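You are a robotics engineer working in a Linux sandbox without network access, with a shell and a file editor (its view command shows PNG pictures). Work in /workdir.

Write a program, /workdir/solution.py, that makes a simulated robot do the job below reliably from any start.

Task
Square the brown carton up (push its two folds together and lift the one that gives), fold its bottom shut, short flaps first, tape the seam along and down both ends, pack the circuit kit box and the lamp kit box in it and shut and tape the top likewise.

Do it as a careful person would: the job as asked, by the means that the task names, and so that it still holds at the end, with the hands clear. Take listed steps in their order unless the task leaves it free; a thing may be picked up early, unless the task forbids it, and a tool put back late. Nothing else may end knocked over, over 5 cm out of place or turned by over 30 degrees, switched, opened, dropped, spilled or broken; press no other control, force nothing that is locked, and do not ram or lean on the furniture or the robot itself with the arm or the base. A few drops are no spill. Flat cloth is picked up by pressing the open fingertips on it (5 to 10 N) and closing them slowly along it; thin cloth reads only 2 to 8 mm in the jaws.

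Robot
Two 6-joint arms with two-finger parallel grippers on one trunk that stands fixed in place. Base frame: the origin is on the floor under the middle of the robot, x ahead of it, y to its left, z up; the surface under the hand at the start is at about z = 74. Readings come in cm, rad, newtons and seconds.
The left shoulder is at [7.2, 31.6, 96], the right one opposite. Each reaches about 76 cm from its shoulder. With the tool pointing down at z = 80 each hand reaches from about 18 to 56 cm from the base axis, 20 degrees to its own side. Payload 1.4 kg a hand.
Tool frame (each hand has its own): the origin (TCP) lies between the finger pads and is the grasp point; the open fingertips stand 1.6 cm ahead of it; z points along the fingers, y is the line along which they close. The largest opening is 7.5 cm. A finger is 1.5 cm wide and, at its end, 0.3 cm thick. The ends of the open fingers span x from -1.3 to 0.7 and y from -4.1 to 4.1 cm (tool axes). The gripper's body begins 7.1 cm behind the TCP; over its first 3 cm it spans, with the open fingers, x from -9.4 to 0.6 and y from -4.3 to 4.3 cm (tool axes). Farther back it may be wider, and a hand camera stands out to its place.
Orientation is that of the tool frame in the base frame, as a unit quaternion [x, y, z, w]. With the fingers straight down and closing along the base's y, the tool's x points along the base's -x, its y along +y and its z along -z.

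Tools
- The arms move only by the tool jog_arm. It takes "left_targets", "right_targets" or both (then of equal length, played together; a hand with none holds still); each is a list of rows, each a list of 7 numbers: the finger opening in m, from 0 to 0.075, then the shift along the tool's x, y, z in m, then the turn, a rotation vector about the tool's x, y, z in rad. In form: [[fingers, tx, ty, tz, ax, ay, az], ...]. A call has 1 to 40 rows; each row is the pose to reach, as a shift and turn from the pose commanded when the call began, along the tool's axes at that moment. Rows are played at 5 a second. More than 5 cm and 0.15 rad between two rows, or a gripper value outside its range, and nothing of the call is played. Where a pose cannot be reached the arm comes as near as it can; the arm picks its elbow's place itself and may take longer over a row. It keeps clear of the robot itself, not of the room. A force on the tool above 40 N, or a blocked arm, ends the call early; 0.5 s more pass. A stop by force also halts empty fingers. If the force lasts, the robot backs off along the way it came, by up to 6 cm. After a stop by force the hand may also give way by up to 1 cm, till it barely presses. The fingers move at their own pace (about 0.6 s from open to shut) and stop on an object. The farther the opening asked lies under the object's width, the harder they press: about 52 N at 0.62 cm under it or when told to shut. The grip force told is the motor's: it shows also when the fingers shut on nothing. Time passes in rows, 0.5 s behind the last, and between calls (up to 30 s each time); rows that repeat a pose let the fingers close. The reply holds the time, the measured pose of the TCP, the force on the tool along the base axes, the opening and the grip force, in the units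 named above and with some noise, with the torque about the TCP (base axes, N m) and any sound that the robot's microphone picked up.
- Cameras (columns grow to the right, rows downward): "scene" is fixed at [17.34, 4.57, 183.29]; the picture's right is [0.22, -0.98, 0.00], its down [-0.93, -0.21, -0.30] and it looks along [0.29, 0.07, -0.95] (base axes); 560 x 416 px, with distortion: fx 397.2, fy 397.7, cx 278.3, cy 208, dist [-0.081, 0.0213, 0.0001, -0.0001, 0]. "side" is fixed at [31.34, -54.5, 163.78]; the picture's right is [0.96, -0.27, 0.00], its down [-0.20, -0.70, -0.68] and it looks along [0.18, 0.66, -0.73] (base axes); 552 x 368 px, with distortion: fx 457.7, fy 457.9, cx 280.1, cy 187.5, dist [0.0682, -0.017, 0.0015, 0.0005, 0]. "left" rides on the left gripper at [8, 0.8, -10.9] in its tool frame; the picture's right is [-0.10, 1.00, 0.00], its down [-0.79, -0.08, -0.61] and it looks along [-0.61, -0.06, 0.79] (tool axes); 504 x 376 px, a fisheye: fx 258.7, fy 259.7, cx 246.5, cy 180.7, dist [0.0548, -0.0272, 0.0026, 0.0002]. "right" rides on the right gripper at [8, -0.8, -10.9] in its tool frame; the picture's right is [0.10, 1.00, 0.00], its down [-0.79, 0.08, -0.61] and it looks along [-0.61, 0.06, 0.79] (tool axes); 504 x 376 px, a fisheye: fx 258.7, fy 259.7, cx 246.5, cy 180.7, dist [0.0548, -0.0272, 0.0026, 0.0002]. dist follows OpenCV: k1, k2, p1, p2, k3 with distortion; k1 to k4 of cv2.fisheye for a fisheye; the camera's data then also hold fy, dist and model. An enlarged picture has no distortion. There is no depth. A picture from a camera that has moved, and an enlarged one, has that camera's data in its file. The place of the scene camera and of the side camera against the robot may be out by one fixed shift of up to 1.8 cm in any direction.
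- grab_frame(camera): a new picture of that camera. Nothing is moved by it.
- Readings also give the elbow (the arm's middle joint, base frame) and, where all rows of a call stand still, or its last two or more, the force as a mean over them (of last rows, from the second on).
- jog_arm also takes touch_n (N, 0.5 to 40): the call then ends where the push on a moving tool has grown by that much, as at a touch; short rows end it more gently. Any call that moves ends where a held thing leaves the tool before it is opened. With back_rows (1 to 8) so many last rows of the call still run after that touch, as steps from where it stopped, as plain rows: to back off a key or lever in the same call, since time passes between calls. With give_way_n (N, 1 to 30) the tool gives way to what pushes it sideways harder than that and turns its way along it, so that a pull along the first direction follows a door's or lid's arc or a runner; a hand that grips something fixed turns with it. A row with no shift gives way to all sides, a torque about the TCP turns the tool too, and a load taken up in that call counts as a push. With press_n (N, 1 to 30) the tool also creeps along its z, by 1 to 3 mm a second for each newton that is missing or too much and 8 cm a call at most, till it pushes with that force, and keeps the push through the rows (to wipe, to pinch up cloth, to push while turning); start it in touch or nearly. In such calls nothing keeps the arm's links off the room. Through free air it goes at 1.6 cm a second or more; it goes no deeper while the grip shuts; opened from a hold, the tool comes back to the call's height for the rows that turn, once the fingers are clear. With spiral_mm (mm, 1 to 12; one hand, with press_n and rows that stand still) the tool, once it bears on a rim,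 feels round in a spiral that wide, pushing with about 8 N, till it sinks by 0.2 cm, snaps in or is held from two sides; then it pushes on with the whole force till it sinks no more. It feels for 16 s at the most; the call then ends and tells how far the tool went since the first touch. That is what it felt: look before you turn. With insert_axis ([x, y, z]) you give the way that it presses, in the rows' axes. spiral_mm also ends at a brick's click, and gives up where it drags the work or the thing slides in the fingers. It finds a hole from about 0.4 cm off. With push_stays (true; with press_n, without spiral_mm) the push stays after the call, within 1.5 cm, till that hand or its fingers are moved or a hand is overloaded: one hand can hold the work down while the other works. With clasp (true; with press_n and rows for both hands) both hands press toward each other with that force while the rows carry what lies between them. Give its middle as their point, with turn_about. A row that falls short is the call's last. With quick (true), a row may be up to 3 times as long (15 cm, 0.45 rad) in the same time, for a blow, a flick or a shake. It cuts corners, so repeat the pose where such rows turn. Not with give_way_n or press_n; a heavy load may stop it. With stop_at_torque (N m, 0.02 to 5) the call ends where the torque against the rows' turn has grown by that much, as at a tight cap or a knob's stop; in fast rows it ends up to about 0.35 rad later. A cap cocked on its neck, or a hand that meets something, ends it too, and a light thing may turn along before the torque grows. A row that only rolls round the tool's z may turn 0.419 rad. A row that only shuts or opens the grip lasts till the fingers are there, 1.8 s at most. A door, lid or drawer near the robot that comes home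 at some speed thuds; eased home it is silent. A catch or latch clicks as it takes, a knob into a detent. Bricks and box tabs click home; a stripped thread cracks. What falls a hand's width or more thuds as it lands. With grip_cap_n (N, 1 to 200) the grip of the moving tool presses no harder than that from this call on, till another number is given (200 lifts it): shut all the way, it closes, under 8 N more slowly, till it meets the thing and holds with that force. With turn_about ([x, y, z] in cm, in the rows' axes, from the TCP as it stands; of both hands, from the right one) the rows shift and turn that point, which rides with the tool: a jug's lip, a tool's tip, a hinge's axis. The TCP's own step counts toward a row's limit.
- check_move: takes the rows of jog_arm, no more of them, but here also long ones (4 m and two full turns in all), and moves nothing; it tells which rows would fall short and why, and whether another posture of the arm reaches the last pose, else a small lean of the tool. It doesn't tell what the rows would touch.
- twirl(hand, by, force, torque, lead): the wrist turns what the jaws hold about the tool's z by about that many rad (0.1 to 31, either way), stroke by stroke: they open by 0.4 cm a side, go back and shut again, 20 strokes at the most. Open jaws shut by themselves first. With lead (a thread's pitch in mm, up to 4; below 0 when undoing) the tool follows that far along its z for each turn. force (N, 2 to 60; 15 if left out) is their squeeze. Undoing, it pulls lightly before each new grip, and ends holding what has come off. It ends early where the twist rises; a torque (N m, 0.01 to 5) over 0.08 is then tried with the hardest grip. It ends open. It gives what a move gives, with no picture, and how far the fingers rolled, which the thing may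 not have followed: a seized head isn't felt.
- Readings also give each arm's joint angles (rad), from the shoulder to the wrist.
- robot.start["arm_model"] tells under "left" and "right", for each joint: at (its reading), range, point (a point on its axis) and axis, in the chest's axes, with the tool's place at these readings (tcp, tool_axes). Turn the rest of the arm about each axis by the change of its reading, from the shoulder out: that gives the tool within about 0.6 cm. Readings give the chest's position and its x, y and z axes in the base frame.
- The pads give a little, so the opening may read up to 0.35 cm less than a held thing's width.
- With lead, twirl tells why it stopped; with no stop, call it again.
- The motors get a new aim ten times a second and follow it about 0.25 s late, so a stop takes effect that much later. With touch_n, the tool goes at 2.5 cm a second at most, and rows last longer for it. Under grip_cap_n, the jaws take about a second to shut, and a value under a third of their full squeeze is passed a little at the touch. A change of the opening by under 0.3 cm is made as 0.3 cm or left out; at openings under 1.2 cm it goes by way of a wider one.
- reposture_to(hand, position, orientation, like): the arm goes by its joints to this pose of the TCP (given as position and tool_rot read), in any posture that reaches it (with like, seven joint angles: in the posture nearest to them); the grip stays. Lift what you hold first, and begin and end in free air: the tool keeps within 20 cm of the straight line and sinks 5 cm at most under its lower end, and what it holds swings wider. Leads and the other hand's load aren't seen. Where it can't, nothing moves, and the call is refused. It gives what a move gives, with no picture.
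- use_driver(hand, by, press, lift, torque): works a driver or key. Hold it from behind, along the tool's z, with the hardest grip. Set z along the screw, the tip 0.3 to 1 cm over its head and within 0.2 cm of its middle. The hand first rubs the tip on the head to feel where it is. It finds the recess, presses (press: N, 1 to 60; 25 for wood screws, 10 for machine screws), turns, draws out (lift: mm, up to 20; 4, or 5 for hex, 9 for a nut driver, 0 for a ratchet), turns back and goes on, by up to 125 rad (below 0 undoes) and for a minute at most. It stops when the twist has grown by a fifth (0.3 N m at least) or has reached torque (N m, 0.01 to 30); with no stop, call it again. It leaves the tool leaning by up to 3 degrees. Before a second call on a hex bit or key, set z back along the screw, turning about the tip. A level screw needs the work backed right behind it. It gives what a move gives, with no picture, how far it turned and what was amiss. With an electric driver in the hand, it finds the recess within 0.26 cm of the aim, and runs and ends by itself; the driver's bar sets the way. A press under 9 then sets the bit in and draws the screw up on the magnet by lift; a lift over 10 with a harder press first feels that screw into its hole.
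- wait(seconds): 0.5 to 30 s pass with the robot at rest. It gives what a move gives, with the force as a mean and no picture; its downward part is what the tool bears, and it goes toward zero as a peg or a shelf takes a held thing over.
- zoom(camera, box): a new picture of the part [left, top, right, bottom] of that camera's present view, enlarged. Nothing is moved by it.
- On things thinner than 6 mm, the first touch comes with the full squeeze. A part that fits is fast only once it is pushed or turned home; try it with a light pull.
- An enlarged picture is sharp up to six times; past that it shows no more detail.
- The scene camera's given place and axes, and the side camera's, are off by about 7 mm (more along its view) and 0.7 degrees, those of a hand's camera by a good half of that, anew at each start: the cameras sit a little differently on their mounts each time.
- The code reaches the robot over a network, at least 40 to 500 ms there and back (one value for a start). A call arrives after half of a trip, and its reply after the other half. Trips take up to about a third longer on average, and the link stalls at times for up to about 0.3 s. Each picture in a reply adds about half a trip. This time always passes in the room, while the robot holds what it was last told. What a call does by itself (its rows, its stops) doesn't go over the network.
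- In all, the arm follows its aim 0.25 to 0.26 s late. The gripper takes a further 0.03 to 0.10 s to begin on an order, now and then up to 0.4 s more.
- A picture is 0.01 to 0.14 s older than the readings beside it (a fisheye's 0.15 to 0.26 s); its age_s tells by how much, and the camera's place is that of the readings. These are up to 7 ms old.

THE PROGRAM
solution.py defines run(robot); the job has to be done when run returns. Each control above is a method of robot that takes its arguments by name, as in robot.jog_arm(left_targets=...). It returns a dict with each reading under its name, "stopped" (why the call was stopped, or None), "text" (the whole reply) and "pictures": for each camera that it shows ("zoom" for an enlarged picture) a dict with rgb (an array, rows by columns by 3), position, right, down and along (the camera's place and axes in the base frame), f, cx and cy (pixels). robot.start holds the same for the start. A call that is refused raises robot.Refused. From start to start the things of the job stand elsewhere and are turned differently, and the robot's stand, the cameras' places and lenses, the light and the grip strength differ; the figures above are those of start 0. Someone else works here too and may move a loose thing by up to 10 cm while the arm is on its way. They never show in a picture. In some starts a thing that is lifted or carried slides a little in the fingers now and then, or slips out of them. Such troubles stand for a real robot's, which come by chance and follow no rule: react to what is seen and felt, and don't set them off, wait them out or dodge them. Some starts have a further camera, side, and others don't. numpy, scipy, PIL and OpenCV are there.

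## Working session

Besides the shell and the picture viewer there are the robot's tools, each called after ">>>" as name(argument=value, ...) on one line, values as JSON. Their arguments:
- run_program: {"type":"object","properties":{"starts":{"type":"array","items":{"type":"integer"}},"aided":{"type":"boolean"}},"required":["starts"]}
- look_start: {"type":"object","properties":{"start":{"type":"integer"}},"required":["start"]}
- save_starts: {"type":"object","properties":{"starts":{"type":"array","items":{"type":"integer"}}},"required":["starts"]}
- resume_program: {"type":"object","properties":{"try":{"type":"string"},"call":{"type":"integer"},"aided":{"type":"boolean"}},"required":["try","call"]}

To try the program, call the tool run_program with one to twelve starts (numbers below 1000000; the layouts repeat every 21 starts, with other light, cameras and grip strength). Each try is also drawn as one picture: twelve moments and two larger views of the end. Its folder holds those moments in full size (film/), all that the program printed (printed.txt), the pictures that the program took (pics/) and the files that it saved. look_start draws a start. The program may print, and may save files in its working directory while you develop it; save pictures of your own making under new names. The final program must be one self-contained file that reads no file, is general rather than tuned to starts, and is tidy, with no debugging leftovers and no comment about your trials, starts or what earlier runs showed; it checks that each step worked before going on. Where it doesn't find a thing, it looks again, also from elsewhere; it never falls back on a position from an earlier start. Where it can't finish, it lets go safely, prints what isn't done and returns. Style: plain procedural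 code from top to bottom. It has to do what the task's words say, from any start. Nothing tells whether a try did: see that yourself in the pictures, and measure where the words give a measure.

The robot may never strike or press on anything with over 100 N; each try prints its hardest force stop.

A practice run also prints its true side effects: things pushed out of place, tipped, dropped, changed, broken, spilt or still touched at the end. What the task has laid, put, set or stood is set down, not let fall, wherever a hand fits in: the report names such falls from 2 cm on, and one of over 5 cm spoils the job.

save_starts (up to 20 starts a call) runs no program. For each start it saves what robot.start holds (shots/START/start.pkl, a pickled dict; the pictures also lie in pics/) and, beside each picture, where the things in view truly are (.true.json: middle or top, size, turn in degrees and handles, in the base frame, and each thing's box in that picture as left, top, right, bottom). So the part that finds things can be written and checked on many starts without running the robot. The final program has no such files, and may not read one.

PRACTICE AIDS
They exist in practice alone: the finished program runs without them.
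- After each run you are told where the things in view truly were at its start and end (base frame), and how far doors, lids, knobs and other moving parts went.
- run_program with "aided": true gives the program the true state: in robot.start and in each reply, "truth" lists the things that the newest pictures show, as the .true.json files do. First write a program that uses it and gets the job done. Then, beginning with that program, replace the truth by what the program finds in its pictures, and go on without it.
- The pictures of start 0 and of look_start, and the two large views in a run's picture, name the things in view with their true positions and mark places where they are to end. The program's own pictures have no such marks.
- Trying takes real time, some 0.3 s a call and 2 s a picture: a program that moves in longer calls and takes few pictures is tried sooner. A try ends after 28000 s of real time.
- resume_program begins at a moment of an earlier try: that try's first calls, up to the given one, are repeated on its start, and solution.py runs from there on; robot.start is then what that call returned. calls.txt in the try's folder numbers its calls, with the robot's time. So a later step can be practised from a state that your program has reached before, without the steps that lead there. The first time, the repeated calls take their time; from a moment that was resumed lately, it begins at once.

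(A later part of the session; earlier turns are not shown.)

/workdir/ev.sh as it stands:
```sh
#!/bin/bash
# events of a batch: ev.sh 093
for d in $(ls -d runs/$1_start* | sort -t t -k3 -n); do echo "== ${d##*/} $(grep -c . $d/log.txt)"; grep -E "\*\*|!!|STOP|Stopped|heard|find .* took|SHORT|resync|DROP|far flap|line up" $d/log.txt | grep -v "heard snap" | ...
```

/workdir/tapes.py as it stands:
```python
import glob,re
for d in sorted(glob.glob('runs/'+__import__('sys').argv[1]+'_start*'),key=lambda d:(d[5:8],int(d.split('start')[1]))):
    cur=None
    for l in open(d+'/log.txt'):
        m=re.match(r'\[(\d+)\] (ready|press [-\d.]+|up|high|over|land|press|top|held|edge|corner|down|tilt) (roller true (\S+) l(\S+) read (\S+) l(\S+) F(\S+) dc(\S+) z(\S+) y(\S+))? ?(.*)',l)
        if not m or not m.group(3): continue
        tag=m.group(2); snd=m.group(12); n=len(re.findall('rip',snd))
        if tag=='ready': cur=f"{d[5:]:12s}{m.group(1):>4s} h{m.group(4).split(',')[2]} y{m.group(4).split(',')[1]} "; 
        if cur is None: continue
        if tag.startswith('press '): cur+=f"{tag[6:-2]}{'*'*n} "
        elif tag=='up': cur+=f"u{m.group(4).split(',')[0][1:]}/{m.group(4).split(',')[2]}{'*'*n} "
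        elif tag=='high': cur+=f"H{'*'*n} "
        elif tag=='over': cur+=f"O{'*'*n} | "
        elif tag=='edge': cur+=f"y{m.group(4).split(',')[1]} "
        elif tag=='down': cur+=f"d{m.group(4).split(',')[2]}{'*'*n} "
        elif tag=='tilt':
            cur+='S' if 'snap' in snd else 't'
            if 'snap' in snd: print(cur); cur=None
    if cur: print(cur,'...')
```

>>> run_program(starts=[35,37,21,23,29,32], aided=true)

```text
start 35: the program ran to its end; ended at 1015 s after 476 calls; force stops 1, the hardest at 46 N; side effects: none; picture: runs/098_start35/film.png
truly, at the start (base frame, cm): brown carton middle [53.0, -17.0, 74.2], turned -114.0 degrees; circuit kit box middle [65.9, 0.2, 77.2], turned -42.0 degrees; brown carton inside top [48.9, -15.2, 81.8], turned -114.0 degrees; lamp kit box middle [78.3, 13.1, 77.2], turned -180.0 degrees; brown carton back bottom flap middle [38.8, -27.2, 75.1], turned to 0.0 degrees (shut 90.0, open 0.0); brown carton right bottom flap middle [37.7, -30.6, 74.4], turned to -0.0 degrees (shut 90.0, open 0.0); brown carton front bottom flap middle [44.8, -13.5, 74.2], turned to 0.0 degrees (shut 90.0, open 0.0); brown carton left bottom flap middle [46.6, -10.4, 74.8], turned to 0.0 degrees (shut 90.0, open 0.0); brown carton back wall middle [46.9, -30.8, 75.1], turned to 178.0 degrees (shut 90.0, open 0.0); brown carton left wall middle [54.4, -13.8, 74.8], turned to 2.0 degrees (shut 90.0, open 0.0); brown carton back top flap middle [55.1, -34.3, 75.1], turned to 0.0 degrees (shut 90.0, open 0.0); brown carton front top flap middle [61.1, -20.6, 74.2], turned to 0.0 degrees (shut 90.0, open 0.0); brown carton left top flap middle [62.2, -17.3, 74.8], turned to 0.0 degrees (shut 90.0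, open 0.0); red tape gun middle [36.8, -47.4, 76.9], turned -24.0 degrees
truly, at the end (base frame, cm): brown carton middle [44.1, -5.2, 79.2], turned 9.0 degrees; circuit kit box middle [47.9, -17.6, 78.0], turned -171.0 degrees; brown carton inside top [45.3, -12.8, 74.8], turned 9.0 degrees; lamp kit box middle [46.3, -10.0, 78.0], turned -171.0 degrees; red tape gun middle [38.6, -48.4, 76.9], turned -25.0 degrees; scrap tray middle [9.5, -70.4, 75.5], turned -135.0 degrees; brown carton left top flap middle [38.0, -13.9, 83.9], turned to 90.0 degrees (shut 90.0, open 0.0); brown carton left wall middle [34.3, -14.5, 79.2], turned to 89.4 degrees (shut 90.0, open 0.0); brown carton back wall middle [46.6, -20.4, 79.2], turned to 90.6 degrees (shut 90.0, open 0.0); brown carton back top flap middle [46.0, -16.6, 84.3], turned to 90.1 degrees (shut 90.0, open 0.0); brown carton left bottom flap middle [38.0, -13.9, 74.5], turned to 89.7 degrees (shut 90.0, open 0.0)
truly, parts that move: brown carton back bottom flap turns from 90 (shut) to 0 (open) degrees: 0 at the start, -1.5 to 90.3 on the way, 90 at the end; brown carton right bottom flap turns from 90 (shut) to 0 (open) degrees: -0 at the start, -0.1 to 118.5 on the way, 89.7 at the end; brown carton front bottom flap turns from 90 (shut) to 0 (open) degrees: 0 at the start, -1.3 to 90.3 on the way, 90 at the end; brown carton left bottom flap turns from 90 (shut) to 0 (open) degrees: 0 at the start, 0 to 126 on the way, 89.7 at the end; brown carton back wall turns from 90 (shut) to 0 (open) degrees: 178 at the start, 45 to 178 on the way, 90.6 at the end; brown carton left wall turns from 90 (shut) to 0 (open) degrees: 2 at the start, 2 to 135 on the way, 89.4 at the end; brown carton back top flap turns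 from 90 (shut) to 0 (open) degrees: 0 at the start, -0.6 to 90.3 on the way, 90.1 at the end; brown carton front top flap turns from 90 (shut) to 0 (open) degrees: 0 at the start, -2 to 90.3 on the way, 90.3 at the end

start 37: the program ran to its end; ended at 1126 s after 478 calls; force stops 0; side effects: none; picture: runs/098_start37/film.png
truly, at the start (base frame, cm): brown carton middle [48.1, -17.2, 74.2], turned -117.0 degrees; circuit kit box middle [67.2, -8.7, 77.2], turned -42.0 degrees; brown carton inside top [44.1, -15.2, 81.8], turned -117.0 degrees; lamp kit box middle [73.8, 2.8, 77.2], turned 123.0 degrees; brown carton back bottom flap middle [33.3, -26.5, 75.1], turned to 0.0 degrees (shut 90.0, open 0.0); brown carton right bottom flap middle [32.1, -29.8, 74.4], turned to -0.0 degrees (shut 90.0, open 0.0); brown carton back wall middle [41.2, -30.5, 75.1], turned to 178.0 degrees (shut 90.0, open 0.0); brown carton front bottom flap middle [40.2, -13.1, 74.2], turned to 0.0 degrees (shut 90.0, open 0.0); brown carton left bottom flap middle [42.2, -10.2, 74.8], turned to 0.0 degrees (shut 90.0, open 0.0); brown carton back top flap middle [49.1, -34.6, 75.1], turned to 0.0 degrees (shut 90.0, open 0.0); brown carton left wall middle [49.7, -14.1, 74.8], turned to 2.0 degrees (shut 90.0, open 0.0); brown carton front top flap middle [56.0, -21.3, 74.2], turned to 0.0 degrees (shut 90.0, open 0.0); red tape gun middle [34.3, -50.8, 76.9], turned -15.0 degrees; brown carton left top flap middle [57.2, -18.0, 74.8], turned to 0.0 degrees (shut 90.0, open 0.0)
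truly, at the end (base frame, cm): brown carton middle [46.6, -10.9, 79.2], turned 1.0 degrees; circuit kit box middle [48.1, -15.8, 78.0], turned 0.0 degrees; brown carton inside top [46.8, -18.6, 74.8], turned 1.0 degrees; lamp kit box middle [48.5, -23.7, 78.0], turned 1.0 degrees; red tape gun middle [34.9, -52.6, 76.9], turned -15.0 degrees; brown carton left top flap middle [39.5, -18.7, 83.9], turned to 90.0 degrees (shut 90.0, open 0.0); brown carton left wall middle [35.7, -18.8, 79.2], turned to 89.0 degrees (shut 90.0, open 0.0); brown carton back top flap middle [47.1, -22.5, 84.3], turned to 90.1 degrees (shut 90.0, open 0.0); brown carton back wall middle [47.1, -26.3, 79.2], turned to 91.0 degrees (shut 90.0, open 0.0); brown carton left bottom flap middle [39.5, -18.7, 74.5], turned to 89.7 degrees (shut 90.0, open 0.0); scrap tray middle [9.5, -77.4, 75.5], turned -135.0 degrees; brown carton back bottom flap middle [47.1, -22.5, 74.2], turned to 90.0 degrees (shut 90.0, open 0.0); brown carton front top flap middle [46.7, -14.7, 84.3], turned to 90.3 degrees (shut 90.0, open 0.0); brown carton right top flap middle [54.2, -18.5, 83.9], turned to 90.0 degrees (shut 90.0, open 0.0)
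truly, parts that move: brown carton back bottom flap turns from 90 (shut) to 0 (open) degrees: 0 at the start, -1.7 to 90.3 on the way, 90 at the end; brown carton right bottom flap turns from 90 (shut) to 0 (open) degrees: -0 at the start, -0 to 120.7 on the way, 89.7 at the end; brown carton back wall turns from 90 (shut) to 0 (open) degrees: 178 at the start, 45 to 178 on the way, 91 at the end; brown carton front bottom flap turns from 90 (shut) to 0 (open) degrees: 0 at the start, -1.7 to 90.3 on the way, 90 at the end; brown carton left bottom flap turns from 90 (shut) to 0 (open) degrees: 0 at the start, 0 to 129.1 on the way, 89.7 at the end; brown carton back top flap turns from 90 (shut) to 0 (open) degrees: 0 at the start, -0.1 to 90.3 on the way, 90.1 at the end; brown carton left wall turns from 90 (shut) to 0 (open) degrees: 2 at the start, 2 to 135.1 on the way, 89 at the end; brown carton front top flap turns from 90 (shut) to 0 (open) degrees: 0 at the start, -2.4 to 90.3 on the way, 90.3 at the end

start 21: the program ran to its end; ended at 971 s after 511 calls; force stops 0; side effects: none; picture: runs/098_start21/film.png
truly, at the start (base frame, cm): brown carton middle [44.5, 9.4, 74.2], turned -85.0 degrees; circuit kit box middle [64.4, 25.7, 77.2], turned -12.0 degrees; brown carton inside top [40.0, 9.0, 81.8], turned -85.0 degrees; lamp kit box middle [55.4, 38.9, 77.2], turned -149.0 degrees; brown carton back bottom flap middle [37.0, -6.3, 75.1], turned to 0.0 degrees (shut 90.0, open 0.0); brown carton front bottom flap middle [35.6, 8.6, 74.2], turned to 0.0 degrees (shut 90.0, open 0.0); brown carton right bottom flap middle [37.8, -9.8, 74.4], turned to -0.0 degrees (shut 90.0, open 0.0); brown carton left bottom flap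 middle [35.7, 12.1, 74.8], turned to 0.0 degrees (shut 90.0, open 0.0); brown carton back wall middle [45.9, -5.5, 75.1], turned to 178.0 degrees (shut 90.0, open 0.0); brown carton right wall middle [46.2, -9.0, 74.4], turned to 2.0 degrees (shut 90.0, open 0.0); brown carton left wall middle [44.1, 12.9, 74.8], turned to 2.0 degrees (shut 90.0, open 0.0); brown carton back top flap middle [54.7, -4.7, 75.1], turned to 0.0 degrees (shut 90.0, open 0.0); brown carton front top flap middle [53.3, 10.3, 74.2], turned to 0.0 degrees (shut 90.0, open 0.0); brown carton right top flap middle [54.7, -8.2, 74.4], turned to -0.0 degrees (shut 90.0, open 0.0); brown carton left top flap middle [52.6, 13.7, 74.8], turned to 0.0 degrees (shut 90.0, open 0.0); red tape gun middle [53.9, -28.1, 76.9], turned 21.0 degrees
truly, at the end (base frame, cm): brown carton middle [42.6, -6.5, 79.2], turned 8.0 degrees; circuit kit box middle [42.1, -12.2, 78.0], turned -169.0 degrees; brown carton inside top [43.8, -14.1, 74.8], turned 8.0 degrees; lamp kit box middle [43.4, -19.3, 78.0], turned 8.0 degrees; brown carton left top flap middle [36.6, -15.1, 83.9], turned to 90.0 degrees (shut 90.0, open 0.0); brown carton left wall middle [32.9, -15.7, 79.2], turned to 88.7 degrees (shut 90.0, open 0.0); brown carton back wall middle [45.2, -21.6, 79.2], turned to 91.3 degrees (shut 90.0, open 0.0); brown carton back top flap middle [44.7, -17.9, 84.3], turned to 90.0 degrees (shut 90.0, open 0.0); brown carton left bottom flap middle [36.6, -15.1, 74.5], turned to 89.7 degrees (shut 90.0, open 0.0); brown carton back bottom flap middle [44.7, -17.9, 74.2], turned to 90.0 degrees (shut 90.0, open 0.0); brown carton front top flap middle [43.2, -10.3, 84.3], turned to 90.3 degrees (shut 90.0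, open 0.0); red tape gun middle [54.5, -27.6, 76.9], turned 21.0 degrees
truly, parts that move: brown carton back bottom flap turns from 90 (shut) to 0 (open) degrees: 0 at the start, -1.7 to 90.3 on the way, 90 at the end; brown carton front bottom flap turns from 90 (shut) to 0 (open) degrees: 0 at the start, 0 to 90.3 on the way, 90 at the end; brown carton right bottom flap turns from 90 (shut) to 0 (open) degrees: -0 at the start, -0.2 to 121 on the way, 89.7 at the end; brown carton left bottom flap turns from 90 (shut) to 0 (open) degrees: 0 at the start, 0 to 126.5 on the way, 89.7 at the end; brown carton back wall turns from 90 (shut) to 0 (open) degrees: 178 at the start, 45 to 178 on the way, 91.3 at the end; brown carton right wall turns from 90 (shut) to 0 (open) degrees: 2 at the start, 2 to 135.1 on the way, 88.7 at the end; brown carton left wall turns from 90 (shut) to 0 (open) degrees: 2 at the start, 2 to 135.1 on the way, 88.7 at the end; brown carton back top flap turns from 90 (shut) to 0 (open) degrees: 0 at the start, 0 to 90.3 on the way, 90 at the end

start 23: the program ran to its end; ended at 953 s after 421 calls; force stops 0; side effects: none; picture: runs/098_start23/film.png
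truly, at the start (base frame, cm): brown carton middle [48.0, 4.7, 74.2], turned -104.0 degrees; circuit kit box middle [49.1, 32.3, 77.2], turned 18.0 degrees; brown carton inside top [43.6, 5.8, 81.8], turned -104.0 degrees; lamp kit box middle [45.8, 46.6, 77.2], turned -130.0 degrees; red tape gun middle [54.0, -29.7, 76.9], turned 16.0 degrees; brown carton right bottom flap middle [35.2, -11.1, 74.4], turned to -0.0 degrees (shut 90.0, open 0.0); brown carton right wall middle [43.4, -13.2, 74.4], turned to 2.0 degrees (shut 90.0, open 0.0); brown carton back bottom flap middle [35.7, -7.6, 75.1], turned to 0.0 degrees (shut 90.0, open 0.0); brown carton back wall middle [44.3, -9.8, 75.1], turned to 178.0 degrees (shut 90.0, open 0.0); brown carton back top flap middle [52.9, -12.0, 75.1], turned to 0.0 degrees (shut 90.0, open 0.0); scrap tray middle [56.5, -63.0, 75.5], turned -90.0 degrees
truly, at the end (base frame, cm): brown carton middle [36.2, -0.6, 79.2], turned 22.0 degrees; circuit kit box middle [39.9, -12.9, 78.0], turned -158.0 degrees; brown carton inside top [39.1, -7.7, 74.8], turned 22.0 degrees; lamp kit box middle [37.8, -5.8, 78.0], turned 26.0 degrees; brown carton left top flap middle [32.3, -10.4, 83.9], turned to 90.0 degrees (shut 90.0, open 0.0); brown carton left wall middle [28.8, -11.9, 79.2], turned to 89.4 degrees (shut 90.0, open 0.0); brown carton back wall middle [42.1, -14.8, 79.2], turned to 90.6 degrees (shut 90.0, open 0.0); brown carton back top flap middle [40.7, -11.3, 84.3], turned to 90.0 degrees (shut 90.0, open 0.0); scrap tray middle [56.5, -63.0, 75.5], turned -90.0 degrees; red tape gun middle [55.0, -30.1, 76.9], turned 15.0 degrees; brown carton left bottom flap middle [32.3, -10.4, 74.5], turned to 89.7 degrees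 (shut 90.0, open 0.0)
truly, parts that move: brown carton right bottom flap turns from 90 (shut) to 0 (open) degrees: -0 at the start, -0 to 119.5 on the way, 89.7 at the end; brown carton right wall turns from 90 (shut) to 0 (open) degrees: 2 at the start, 2 to 135.1 on the way, 89.4 at the end; brown carton back bottom flap turns from 90 (shut) to 0 (open) degrees: 0 at the start, -2.3 to 90.3 on the way, 90 at the end; brown carton back wall turns from 90 (shut) to 0 (open) degrees: 178 at the start, 45 to 178 on the way, 90.6 at the end; brown carton back top flap turns from 90 (shut) to 0 (open) degrees: 0 at the start, 0 to 90.3 on the way, 90 at the end; brown carton front bottom flap turns from 90 (shut) to 0 (open) degrees: 0 at the start, -1.1 to 90.3 on the way, 90 at the end; brown carton left bottom flap turns from 90 (shut) to 0 (open) degrees: 0 at the start, 0 to 122.3 on the way, 89.7 at the end; brown carton left wall turns from 90 (shut) to 0 (open) degrees: 2 at the start, 2 to 135.1 on the way, 89.4 at the end

start 29: the program ran to its end; ended at 893 s after 448 calls; force stops 0; side effects: none; picture: runs/098_start29/film.png
truly, at the start (base frame, cm): brown carton middle [47.9, 15.3, 74.2], turned -24.0 degrees; circuit kit box middle [43.7, 34.5, 77.2], turned -5.0 degrees; brown carton inside top [46.1, 11.2, 81.8], turned -24.0 degrees; lamp kit box middle [50.2, 45.1, 77.2], turned -23.0 degrees; brown carton left bottom flap middle [41.2, 9.0, 74.8], turned to 0.0 degrees (shut 90.0, open 0.0); brown carton front bottom flap middle [44.3, 7.2, 74.2], turned to 0.0 degrees (shut 90.0, open 0.0); brown carton left wall middle [44.7, 16.7, 74.8], turned to 2.0 degrees (shut 90.0, open 0.0); brown carton left top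 flap middle [48.2, 24.5, 74.8], turned to 0.0 degrees (shut 90.0, open 0.0); brown carton back bottom flap middle [57.9, 1.0, 75.1], turned to 0.0 degrees (shut 90.0, open 0.0); brown carton front top flap middle [51.6, 23.4, 74.2], turned to 0.0 degrees (shut 90.0, open 0.0); brown carton back wall middle [61.6, 9.1, 75.1], turned to 178.0 degrees (shut 90.0, open 0.0); red tape gun middle [53.6, -20.3, 76.9], turned -6.0 degrees
truly, at the end (base frame, cm): brown carton middle [37.7, -0.8, 79.2], turned 20.0 degrees; circuit kit box middle [39.0, -6.2, 78.0], turned -158.0 degrees; brown carton inside top [40.2, -8.0, 74.8], turned 20.0 degrees; lamp kit box middle [41.2, -13.1, 78.0], turned -160.0 degrees; brown carton left top flap middle [33.4, -10.5, 83.9], turned to 90.0 degrees (shut 90.0, open 0.0); brown carton left wall middle [29.8, -11.8, 79.2], turned to 89.4 degrees (shut 90.0, open 0.0); scrap tray middle [56.5, -58.0, 75.5], turned -90.0 degrees; brown carton back wall middle [43.0, -15.2, 79.2], turned to 90.6 degrees (shut 90.0, open 0.0); brown carton back top flap middle [41.7, -11.6, 84.3], turned to 90.1 degrees (shut 90.0, open 0.0)
truly, parts that move: brown carton left bottom flap turns from 90 (shut) to 0 (open) degrees: 0 at the start, 0 to 127.7 on the way, 89.7 at the end; brown carton front bottom flap turns from 90 (shut) to 0 (open) degrees: 0 at the start, -3.1 to 90.3 on the way, 90 at the end; brown carton left wall turns from 90 (shut) to 0 (open) degrees: 2 at the start, 2 to 135 on the way, 89.4 at the end; brown carton left top flap turns from 90 (shut) to 0 (open) degrees: 0 at the start, 0 to 103.2 on the way, 90 at the end; brown carton back bottom flap turns from 90 (shut) to 0 (open) degrees: 0 at the start, -1.7 to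 90.3 on the way, 90 at the end; brown carton front top flap turns from 90 (shut) to 0 (open) degrees: 0 at the start, -3.5 to 90.3 on the way, 90.3 at the end; brown carton back wall turns from 90 (shut) to 0 (open) degrees: 178 at the start, 45 to 178 on the way, 90.6 at the end; brown carton right bottom flap turns from 90 (shut) to 0 (open) degrees: -0 at the start, -0.1 to 124.2 on the way, 89.7 at the end

start 32: the program ran to its end; ended at 1106 s after 568 calls; force stops 2, the hardest at 44 N; side effects: none; picture: runs/098_start32/film.png
truly, at the start (base frame, cm): circuit kit box middle [38.2, 38.4, 77.2], turned 106.0 degrees; brown carton inside top [48.4, 8.0, 81.8], turned -87.0 degrees; lamp kit box middle [48.8, 43.9, 77.2], turned 90.0 degrees; red tape gun middle [47.9, -25.8, 76.9], turned -13.0 degrees; brown carton right bottom flap middle [45.2, -10.6, 74.4], turned to -0.0 degrees (shut 90.0, open 0.0); brown carton back bottom flap middle [44.7, -7.1, 75.1], turned to 0.0 degrees (shut 90.0, open 0.0); scrap tray middle [51.5, -63.0, 75.5], turned -90.0 degrees; brown carton right wall middle [53.7, -10.2, 74.4], turned to 2.0 degrees (shut 90.0, open 0.0); brown carton back wall middle [53.6, -6.7, 75.1], turned to 178.0 degrees (shut 90.0, open 0.0)
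truly, at the end (base frame, cm): brown carton middle [46.1, -6.2, 79.2], turned -2.0 degrees; circuit kit box middle [44.5, -18.6, 78.0], turned 177.0 degrees; brown carton inside top [45.8, -13.8, 74.8], turned -2.0 degrees; lamp kit box middle [45.3, -11.5, 78.0], turned -180.0 degrees; scrap tray middle [51.5, -63.0, 75.5], turned -90.0 degrees; brown carton back wall middle [45.7, -21.5, 79.2], turned to 91.1 degrees (shut 90.0, open 0.0); brown carton back top flap middle [45.9, -17.7, 84.3], turned to 90.1 degrees (shut 90.0, open 0.0); brown carton left top flap middle [38.5, -13.5, 83.9], turned to 90.0 degrees (shut 90.0, open 0.0); brown carton left wall middle [34.7, -13.4, 79.2], turned to 88.9 degrees (shut 90.0, open 0.0); red tape gun middle [55.8, -29.8, 76.9], turned -24.0 degrees; buzzer middle [51.5, -82.0, 89.2], turned -90.0 degrees; brown carton left bottom flap middle [38.5, -13.5, 74.5], turned to 89.7 degrees (shut 90.0, open 0.0); brown carton back bottom flap middle [45.9, -17.7, 74.2], turned to 90.0 degrees (shut 90.0, open 0.0)
truly, parts that move: brown carton right bottom flap turns from 90 (shut) to 0 (open) degrees: -0 at the start, -0.1 to 122 on the way, 89.7 at the end; brown carton back bottom flap turns from 90 (shut) to 0 (open) degrees: 0 at the start, -1.7 to 90.3 on the way, 90 at the end; brown carton right wall turns from 90 (shut) to 0 (open) degrees: 2 at the start, 2 to 135 on the way, 88.9 at the end; brown carton back wall turns from 90 (shut) to 0 (open) degrees: 178 at the start, 45 to 178 on the way, 91.1 at the end; brown carton left bottom flap turns from 90 (shut) to 0 (open) degrees: 0 at the start, 0 to 123.8 on the way, 89.7 at the end; brown carton front bottom flap turns from 90 (shut) to 0 (open) degrees: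 0 at the start, -0.4 to 90.3 on the way, 90 at the end; brown carton left wall turns from 90 (shut) to 0 (open) degrees: 2 at the start, 2 to 135 on the way, 88.9 at the end; brown carton right top flap turns from 90 (shut) to 0 (open) degrees: -0 at the start, -1.3 to 106.6 on the way, 90 at the end
```

```bash
cd /workdir && N=14 W=170 ./ev.sh 098; python3 tapes.py 098 | cut -c1-200
```

```text
== 098_start21 314
[382] ** circuit kit box moved 1.2,0.3,0.0 tilt 0
== 098_start23 284
!! [0] left margin 0.3 clear 11.6 [53.  3. 89. 87.  0. 53.]
[285] ** lamp kit box moved 1.0,0.1,0.0 tilt 0
line up 40.1,-9.6,-160.0 margin -1 12
!! [376] left margin 37.1 clear -0.1 [-67.   6. 116.  41.  51. -61.]
== 098_start29 301
[305] ** circuit kit box moved 1.1,0.1,0.0 tilt 0
line up 40.2,-9.1,-163.0 margin 2 3
!! [376] hands 3.0
!! [377] hands 1.5
!! [378] hands 1.5
!! [379] hands 1.5
!! [381] hands 1.7
!! [404] left margin 37.8 clear 0.0 [-67.   4. 119.  35.  50. -61.]
== 098_start32 404
!! [0] left margin 0.7 clear 11.6 [55.  3. 90. 87.  0. 54.]
[46] ** circuit kit box moved 0.7,7.2,0.0 tilt 0
[47] ** circuit kit box moved 0.1,1.9,0.0 tilt 0
[67] find circuit kit box took 18 calls 37.9,38.1,-73.4 -> 38.8,47.3,-75.5
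[287] find circuit kit box took 18 calls 38.8,47.3,-75.5 -> 38.7,47.3,-75.6
[332] ** lamp kit box moved 1.2,0.3,0.0 tilt 0
line up 40.4,-9.1,-160.5 margin 2 11
[412] SHORT left -0.3,0.0,-1.4 n: row 5 (row 5: the arm would meet the robot's body; short by 0.4 cm and 0.017 rad)
!! [426] left margin 40.3 clear -0.7 [-67.  30.  99.  20.  47. -50.]
[427] SHORT left 6.7,-12.7,-7.9 n: row 1 (row 1: the arm would meet the robot's body; short by 2.0 cm and 0.0 rad)
!! [450] right margin -8.4 clear -1.2 [ 20. -96. 170.  43.  35. 104.]
!! [451] right margin -12.5 clear -2.6 [  19. -100.  173.   44.   35.  104.]
[452] SHORT right 0.1,0.3,0.8 an: row 1 (row 1: the arm would meet the robot's body; short by 0.4 cm and 0.017 rad)
!! [452] right margin -12.0 clear -2.5 [  19. -100.  173.   43.   35.  104.]
== 098_start35 308
!! [308] left margin -63.7 clear -1.9 [-23.  94.  13.  97.  -4. 181.]
[309] STOP stopped in row 29 (left hand): the force on the tool passed its limit at 46 N (the readings are from after the stop); the commanded pose is now the me
resync left 0.0,0.0,0.0
[314] ** lamp kit box moved 0.4,0.3,-4.8 tilt 0
== 098_start37 313
[50] ** circuit kit box moved 1.4,0.8,0.2 tilt 1
!! [104] right margin -3.9 clear 17.3 [-14.  35.  52.  92.  47. -83.]
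!! [107] right margin -1.8 clear 14.4 [-14.  37.  46.  89.  47. -83.]
[265] ** lamp kit box moved 1.8,0.5,0.1 tilt 0
[428] ** tape gun slid in hand 1.5,-1.4,-0.8 tilt 97
[429] ** tape gun slid in hand -1.4,1.3,0.4 tilt 91
098_start21  225 h-3.8 y-0.6 4 7* u12.7/-2.6 u12.7/-1.1* u8.9/1.2* H O | y-0.8 -4 -7* d-3.2 d-5.1* tS
098_start21  449 h-3.8 y-0.3 4 7* u12.7/-2.6 u12.5/-1.7* u11.9/0.4* H O | y-1.0 -4 -7* d-3.7 d-5.1* tS
098_start23  153 h-3.9 y0.0 4 7* u12.7/-2.7 u12.7/-1.3* u8.9/1.2* H O | y-1.0 -4 -7* d-3.4 d-4.8* tS
098_start23  363 h-3.8 y-0.2 4 7* u12.7/-2.6 u12.5/-1.5* u11.8/0.4* H O | y-0.3 -4 -7* d-3.5* d-4.8* tS
098_start29  171 h-4.3 y-0.1 4 7 9 11* u12.5/-2.7* u12.6/-1.5* u11.7/0.7* H O | y-1.2 -4 -7* d-3.8 d-5.5* tS
098_start29  389 h-4.8 y-0.7 4 7 9 11* u12.4/-3.0 u12.6/-2.0* u11.7/0.5* H O | y-0.8 -4 -7* d-3.7 d-5.3* S
098_start32  181 h-4.3 y-0.3 4 7 9 11* u12.6/-2.8* u12.5/-1.8* u12.8/-0.4 H* O | y-0.2 -4* d-3.3 d-4.9* tS
098_start32  413 h-4.0 y-0.8 4 7* u12.5/-2.9 u12.6/-1.8* u11.8/0.2* H O | y-1.6 -4 -7 -9 -11 -13 d-1.6 d-1.6 ttS
098_start32  506 h-3.9 y-0.1 4 7* u12.6/-3.1 u12.6/-1.7* u11.9/0.3* H O | y-0.6 -4 -7 -9* d-3.4* d-5.2* tS
098_start35  167 h-4.1 y0.2 4 7* u12.6/-2.7 u12.6/-1.5* u8.6/1.3* H O | y-0.4 -4* d-3.4 d-5.5* tS
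098_start35  414 h-3.5 y-0.4 4* u12.6/-3.2 u12.5/-2.0* u12.4/-0.8 H* O | y0.1 -4 -7 -9* d-3.3* d-4.6* tS
098_start37  167 h-3.1 y0.1 4 7* u12.5/-2.4 u12.7/-0.9* u7.6/1.2* H O | y0.3 -4 -7* d-3.6 d-5.3* tS
098_start37  421 h-3.7 y-0.4 4 7* u12.6/-2.6 u12.5/-1.5* u11.4/0.6* H O | y0.2 -4* d-3.7 d-5.6** tS
```

```bash
cd /workdir && grep -n "" runs/098_start35/log.txt | sed -n '/pack the kit/,/fold the top/p' | grep -vE "\]  c |turn " | cut -c1-190 | head -60
```

```text
133:==== [225] pack the kit boxes
134:[226] strayed tape gun 51
143:flaps 46.9,-19.1,-185.8,0.0,-0.2 0.07,0.10,0.61,1.05,1.90 0.97
145:fold at 40.0,-8.0,-125.0 margin 0.2
146:slide (-1, 60) margin 12
147:flaps 44.0,-31.6,-179.1,0.2,-0.4 0.07,0.12,0.59,1.36,1.85 0.91
149:pack circuit kit box right 88 margin -102 [('r', 88, 4), ('r', 78, 12), ('r', 68, 12)]
150:shift circuit kit box left 66.0,12.7,-63.8 -> 51.0,-6.0,-88.7 margin 15 h 8.5 p 45 skew 0
151:  locate ['purple'] 0.36,0.22,3.14 0.62
152:  confirm circuit kit box None None
153:  locate ['purple'] 0.36,0.22,3.14 0.62
154:  confirm circuit kit box -0.02,-0.03,0.64 0.88,0.34,5.00
155:[265] gripped L 63.6,17.7,77.5 e-0.0,0.0,-0.4/0 F-1,-1,-0 g4.7 
156:[266] carried L 50.7,-0.3,79.4 e-0.1,0.2,0.3/1 F-0,1,0 g4.7 
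157:flaps 44.0,-31.6,-179.2,0.2,-0.2 0.07,0.12,0.59,1.34,1.88 0.93
159:pack circuit kit box right 68 margin 12 [('r', 88, 4), ('r', 78, 12), ('r', 68, 12)]
160:  confirm circuit kit box None 0.26,-0.36,-0.20
161:[282] gripped R 51.2,-3.5,77.7 e0.0,0.1,-0.2/1 F-10,-5,-0 g4.7 
162:carry 10 margin 12
163:  track -0.0,0.1,0.3
164:[285] over R 48.0,-33.5,98.0 e-0.0,-0.0,-0.0/0 F7,0,-1 g4.7 
166:[286] in R 47.9,-32.3,90.7 e-0.1,-0.3,0.4/2 F-0,0,-1 g4.7 
168:[287] in R 48.1,-31.9,85.4 e0.2,0.0,0.1/0 F0,1,0 g4.7 
170:[288] in R 47.9,-32.7,81.2 e-0.1,0.3,-0.1/2 F-1,1,2 g4.7 
172:[289] in R 48.0,-34.7,78.9 e-0.0,0.4,0.0/1 F-1,2,5 g4.7 
174:[291] let go R 48.0,-35.3,78.3 e0.0,-0.3,-0.1/1 F-1,2,3 g6.2 
176:flaps 43.9,-32.3,-178.2,0.2,-0.4 0.08,0.13,0.68,1.48,1.90 0.86
178:  inside circuit kit box 327 -9.5,6.0,0.0,5.5
179:  inside circuit kit box 168 -9.5,0.0,1.0,5.5
180:flaps 43.9,-32.2,-178.1,0.3,-0.4 0.07,0.13,0.68,1.51,1.90 0.86
182:pack lamp kit box right 88 margin -142 [('r', 88, 6), ('r', 78, 12), ('r', 68, 12)]
183:shift lamp kit box left 78.5,12.7,-180.1 -> 51.0,-3.0,-166.3 margin 16 h 2.5 p 35 skew 0
184:  confirm lamp kit box 0.07,-0.00,0.01 -0.24,-0.21,-1.14
185:[308] gripped L 71.4,12.5,78.4 e0.2,-0.1,0.1/1 F-4,0,3 g4.7 
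186:!! [308] left margin -63.7 clear -1.9 [-23.  94.  13.  97.  -4. 181.]
187:[309] STOP stopped in row 29 (left hand): the force on the tool passed its limit at 46 N (the readings are from after the stop); the commanded pose is now the me
188:resync left 0.0,0.0,0.0
189:[310] carried L 54.7,11.0,75.1 e0.1,-0.0,0.1/0 F-4,2,2 g4.7 
190:[314] ** lamp kit box moved 0.4,0.3,-4.8 tilt 0
191:flaps 43.9,-32.2,-178.0,0.2,-0.4 0.08,0.13,0.69,1.53,1.91 0.86
193:pack lamp kit box right 68 margin 11 [('r', 88, 6), ('r', 78, 12), ('r', 68, 12)]
194:  confirm lamp kit box None -0.05,-0.11,-0.58
195:[326] gripped R 52.4,-1.4,77.4 e-0.0,-0.1,-0.5/0 F-3,-1,-1 g4.7 
196:carry 10 margin 12
197:  track -0.0,0.0,0.3
198:[329] over R 48.0,-34.0,98.3 e0.1,0.1,0.3/0 F-3,-1,-1 g4.7 
200:[330] in R 47.9,-31.5,90.3 e0.1,-0.4,0.0/1 F1,-0,0 g4.7 
202:[331] in R 47.8,-29.5,86.4 e0.1,-0.1,0.1/0 F-5,1,-0 g4.7 
204:[332] in R 47.6,-29.3,82.2 e-0.1,-0.0,-0.1/0 F-1,1,1 g4.7 
206:[333] in R 47.9,-29.0,79.1 e0.2,0.2,0.3/1 F-2,1,6 g4.7 
208:[335] let go R 48.1,-29.2,78.4 e0.3,0.0,0.1/1 F-3,0,11 g6.1 
210:flaps 43.9,-31.8,-178.4,0.2,-0.4 0.08,0.13,0.70,1.51,1.90 0.88
212:  inside lamp kit box 57 -8.5,6.2,-0.5,0.0
213:  inside lamp kit box 194 -9.5,2.5,-5.0,0.0
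214:fold at 44.0,-22.0,-95.0 margin 12.0
215:slide (-1, 60) margin 12
216:==== [351] fold the top shut
```

```bash
cd /workdir && sed -n '1,16p' runs/098_start32/log.txt | cut -c1-170; grep -n "gun\|strayed" runs/098_start32/log.txt | cut -c1-150 | head -30; sed -n '/tape the top/,$p' runs/098_start32/log.txt | grep -vE "\]  c " | cut -c1-170 | head -75
```

```text
==== [0] find the things
!! [0] left margin 0.7 clear 11.6 [55.  3. 90. 87.  0. 54.]
  locate ['purple'] 0.15,0.07,1.43 0.58
  locate ['purple'] 0.11,0.07,1.16 0.59
  locate ['purple'] 0.10,0.09,1.09 0.61
  locate ['orange', 'red'] 0.03,0.05,0.16 0.59
[41] calibrated -0.4,0.1,-0.8,3.1,1.2,-4.8 0.3,-0.7,0.2,-0.6,-0.8,1.1 53.0,0.4,-87.4 38.0,38.2,-74.2 48.5,43.5,-89.6 60.5,-34.5,-13.5
==== [41] square the carton up
square at 53.0,0.5,-87.3 -> 46.0,6.0,-72.0 margin 10
shift circuit kit box left 37.9,38.1,-73.4 -> 33.0,42.0,-1.0 margin 13 h 2.5 p 85 skew 0
[46] ** circuit kit box moved 0.7,7.2,0.0 tilt 0
[47] ** circuit kit box moved 0.1,1.9,0.0 tilt 0
  locate ['purple'] 5.00,5.00,15.00 0.0
  locate ['purple'] 5.00,5.00,15.00 0.0
  confirm circuit kit box None None
  locate ['purple'] 5.00,5.00,15.00 0.0
90:gun pitch 63 margin 9.8
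91:  confirm tape gun 0.13,0.09,0.35 0.10,0.30,0.88
145:[241] strayed tape gun 347
248:gun pitch 51 margin 6.7
249:  confirm tape gun 0.08,0.03,0.10 0.12,0.36,0.95
331:[473] ** tape gun moved 0.3,-1.6,-2.2 tilt 40
332:[474] ** tape gun moved -2.2,-3.9,-8.2 tilt 0
339:[484] strayed tape gun 351
341:[487] find tape gun took 3 calls 61.9,-34.2,-12.9 -> 65.9,-40.4,-23.8
345:gun pitch 39 margin 2.2
346:  confirm tape gun 0.08,0.03,0.23 None
==== [379] tape the top
tape at 40.8,-8.3,-164.0,48.0 margin 6.9
line up 40.4,-9.1,-160.5 margin 2 11
flaps 40.8,-8.4,-164.2,54.7,51.3 0.07,0.09,0.68,5.61,8.37 0.98
[396] held L 36.5,-9.4,85.6 e0.0,-0.0,-0.7/0 F-1,2,11 g4.8 
flaps 40.8,-8.4,-164.2,90.0,90.0 0.07,0.10,0.64,10.00,10.00 0.98
gun pitch 51 margin 6.7
  confirm tape gun 0.08,0.03,0.10 0.12,0.36,0.95
[405] gripped R 44.2,-26.5,76.9 e0.0,-0.0,-0.0/1 F1,0,2 g2.2 
  handle 0.3,0.5,-0.4,0.0,0.0,0.0 0.02
  handle -0.1,0.0,0.0,0.0,-1.2,0.4 0.01
  handle 0.0,0.0,0.0,0.0,0.3,0.5 0.02
[412] SHORT left -0.3,0.0,-1.4 n: row 5 (row 5: the arm would meet the robot's body; short by 0.4 cm and 0.017 rad)
[413] ready roller true -13.6,-0.8,-4.0 l16 read -13.6,-0.0,-4.1 l17 F11,-3,-7 dc-0.0,0.4 z79.2 y15 
[413]  L 36.2,-9.4,85.0 e0.1,-0.0,0.1/0 F0,-2,23 g4.8 
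[414] press 4.0 roller true -12.6,-0.8,-4.4 l17 read -12.1,-0.1,-4.4 l17 F-2,-0,-7 dc-0.0,0.4 z79.2 y15 
[415] press 7.0 roller true -12.5,-0.7,-4.2 l18 read -11.9,-0.1,-4.1 l17 F-15,2,-3 dc-0.0,0.4 z79.2 y15 rip
[416] up roller true -12.5,-0.9,-2.9 l18 read -11.6,-0.1,-2.9 l17 F-16,3,-5 dc-0.0,0.4 z79.2 y15 
[417] up roller true -12.6,-0.8,-1.8 l21 read -11.5,-0.1,-1.8 l19 F-16,2,-4 dc-0.0,0.4 z79.2 y15 rip
[418] up roller true -11.8,-1.6,0.2 l23 read -10.8,-1.0,0.0 l21 F-6,-2,-4 dc0.0,0.5 z79.2 y15 rip
  track -0.1,-0.1,-0.5
  handle 0.0,0.0,0.0,0.0,-0.3,2.5 0.02
[421] high roller true -12.0,-0.9,3.1 l25 read -11.7,0.0,3.0 l24 F-9,4,-3 dc-0.1,0.4 z79.2 y15 
  track 0.0,-0.0,-0.0
  handle 0.0,0.0,0.0,0.0,0.3,1.8 0.02
[424] over roller true -9.9,-0.9,2.4 l27 read -9.6,-0.0,2.3 l27 F-7,2,-2 dc-0.1,0.4 z79.2 y15 
[425] land roller true -8.9,-0.0,0.8 l27 read -8.7,0.7,0.4 l26 F2,-0,4 dc-0.1,0.4 z79.2 y15 rip
[426] press roller true -9.1,-0.2,0.9 l30 read -8.7,0.4,0.4 l29 F-3,2,6 dc-0.1,0.4 z79.2 y15 rip
!! [426] left margin 40.3 clear -0.7 [-67.  30.  99.  20.  47. -50.]
[427] SHORT left 6.7,-12.7,-7.9 n: row 1 (row 1: the arm would meet the robot's body; short by 2.0 cm and 0.0 rad)
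  track 0.1,0.0,0.8
  handle -0.1,0.0,0.0,0.0,-0.2,1.7 0.02
[431] top roller true -3.3,-0.9,0.9 l37 read -2.9,-0.0,0.4 l36 F-5,2,3 dc-0.0,0.4 z79.2 y15 rip, rip, rip
  track -0.0,-0.0,-0.3
  handle 0.0,0.0,0.0,0.0,-0.4,1.9 0.04
[434] top roller true 1.8,-0.7,1.0 l43 read 2.3,0.1,0.3 l41 F-4,0,3 dc-0.1,0.3 z79.2 y15 rip, rip
  track -0.0,0.0,-0.0
  handle 0.0,0.0,0.0,0.0,0.5,1.5 0.02
[437] top roller true 6.3,-0.2,1.0 l46 read 6.7,0.3,0.1 l45 F-3,0,3 dc-0.1,0.4 z79.2 y15 rip, rip
  track -0.0,0.0,-0.0
  handle -0.0,0.0,0.0,0.0,-0.1,1.6 0.02
  track 0.8,-5.3,-17.0
  handle -0.0,0.0,0.0,0.0,0.1,1.4 0.02
[443] held roller true 7.2,-5.3,0.8 l45 read 7.4,-3.0,0.1 l44 F-1,-1,2 dc-0.2,0.4 z79.2 y-2 
[443]  L 36.8,2.5,77.2 e-6.2,7.3,-8.6/27 F0,-1,1 g0.0 
[444] edge roller true 11.0,-1.6,0.9 l48 read 11.3,-1.0,-0.2 l46 F-1,3,3 dc-0.2,0.4 z79.2 y-2 rip
  track -0.0,0.1,-0.2
  handle 0.0,0.0,0.0,0.0,-0.2,1.7 0.02
  track 0.0,-0.0,0.1
  handle 0.0,0.0,0.0,0.0,0.1,1.5 0.02
[450] corner roller true 12.8,-0.1,1.8 l53 read 12.9,0.2,0.9 l52 F0,-1,-9 dc-0.2,0.4 z79.2 y-2 
!! [450] right margin -8.4 clear -1.2 [ 20. -96. 170.  43.  35. 104.]
!! [451] right margin -12.5 clear -2.6 [  19. -100.  173.   44.   35.  104.]
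[452] SHORT right 0.1,0.3,0.8 an: row 1 (row 1: the arm would meet the robot's body; short by 0.4 cm and 0.017 rad)
[452] corner roller true 14.1,-0.4,-2.0 l49 read 14.3,0.0,-2.9 l48 F-2,2,5 dc-0.2,0.4 z79.2 y-2 
!! [452] right margin -12.0 clear -2.5 [  19. -100.  173.   43.   35.  104.]
[453] SHORT right -0.4,0.3,0.8 an: row 1 (row 1: the arm would meet the robot's body; short by 0.5 cm and 0.017 rad)
[453] press -4.0 roller true 14.1,-0.4,-2.0 l49 read 14.3,0.0,-2.9 l48 F-2,4,5 dc-0.2,0.4 z79.2 y-2 
!! [453] right margin -9.4 clear -2.3 [ 17. -97. 173.  41.  37. 103.]
[454] SHORT right -0.4,0.3,0.8 an: row 1 (row 1: the arm would meet the robot's body; short by 0.4 cm and 0.035 rad)
[454] press -7.0 roller true 14.1,-0.4,-2.0 l49 read 14.3,0.0,-2.9 l48 F-2,2,4 dc-0.2,0.4 z79.2 y-2 
!! [454] right margin -9.4 clear -2.3 [ 17. -97. 173.  41.  37. 103.]
[455] SHORT right -0.4,0.3,0.8 an: row 2 (row 2: the arm would meet the robot's body; short by 0.5 cm and 0.017 rad)
[455] press -9.0 roller true 14.2,-0.4,-2.0 l49 read 14.3,0.0,-2.9 l48 F-2,3,4 dc-0.2,0.4 z79.2 y-2 
!! [455] right margin -9.4 clear -2.3 [ 17. -97. 173.  41.  37. 103.]
[456] SHORT right -0.1,0.3,0.9 an: row 2 (row 2: the arm would meet the robot's body; short by 0.4 cm and 0.017 rad)
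[456] press -11.0 roller true 13.5,-0.4,-1.6 l50 read 13.7,0.3,-2.7 l49 F-1,2,5 dc-0.2,0.4 z79.2 y-2 
!! [456] right margin -9.4 clear -2.3 [ 17. -97. 173.  41.  37. 103.]
[457] SHORT right -0.0,0.3,0.9 an: row 1 (row 1: the arm would meet the robot's body; short by 0.3 cm and 0.017 rad)
[457] press -13.0 roller true 13.4,-0.2,-1.6 l51 read 13.6,0.3,-2.6 l50 F-4,3,6 dc-0.2,0.4 z79.2 y-2 
!! [457] right margin -9.9 clear -2.9 [ 16. -97. 175.  40.  38. 103.]
[458] SHORT right -0.3,0.3,1.9 an: row 1 (row 1: the arm would meet the robot's body; short by 0.4 cm and 0.017 rad)
[458] down roller true 13.4,-0.2,-1.6 l51 read 13.6,0.3,-2.6 l50 F-4,1,6 dc-0.2,0.4 z79.2 y-2 
!! [458] right margin -9.4 clear -2.9 [ 16. -97. 176.  40.  38. 103.]
[459] SHORT right -1.0,0.3,2.5 an: row 8 (row 8: the arm would meet the robot's body; short by 0.3 cm and 0.017 rad)
```

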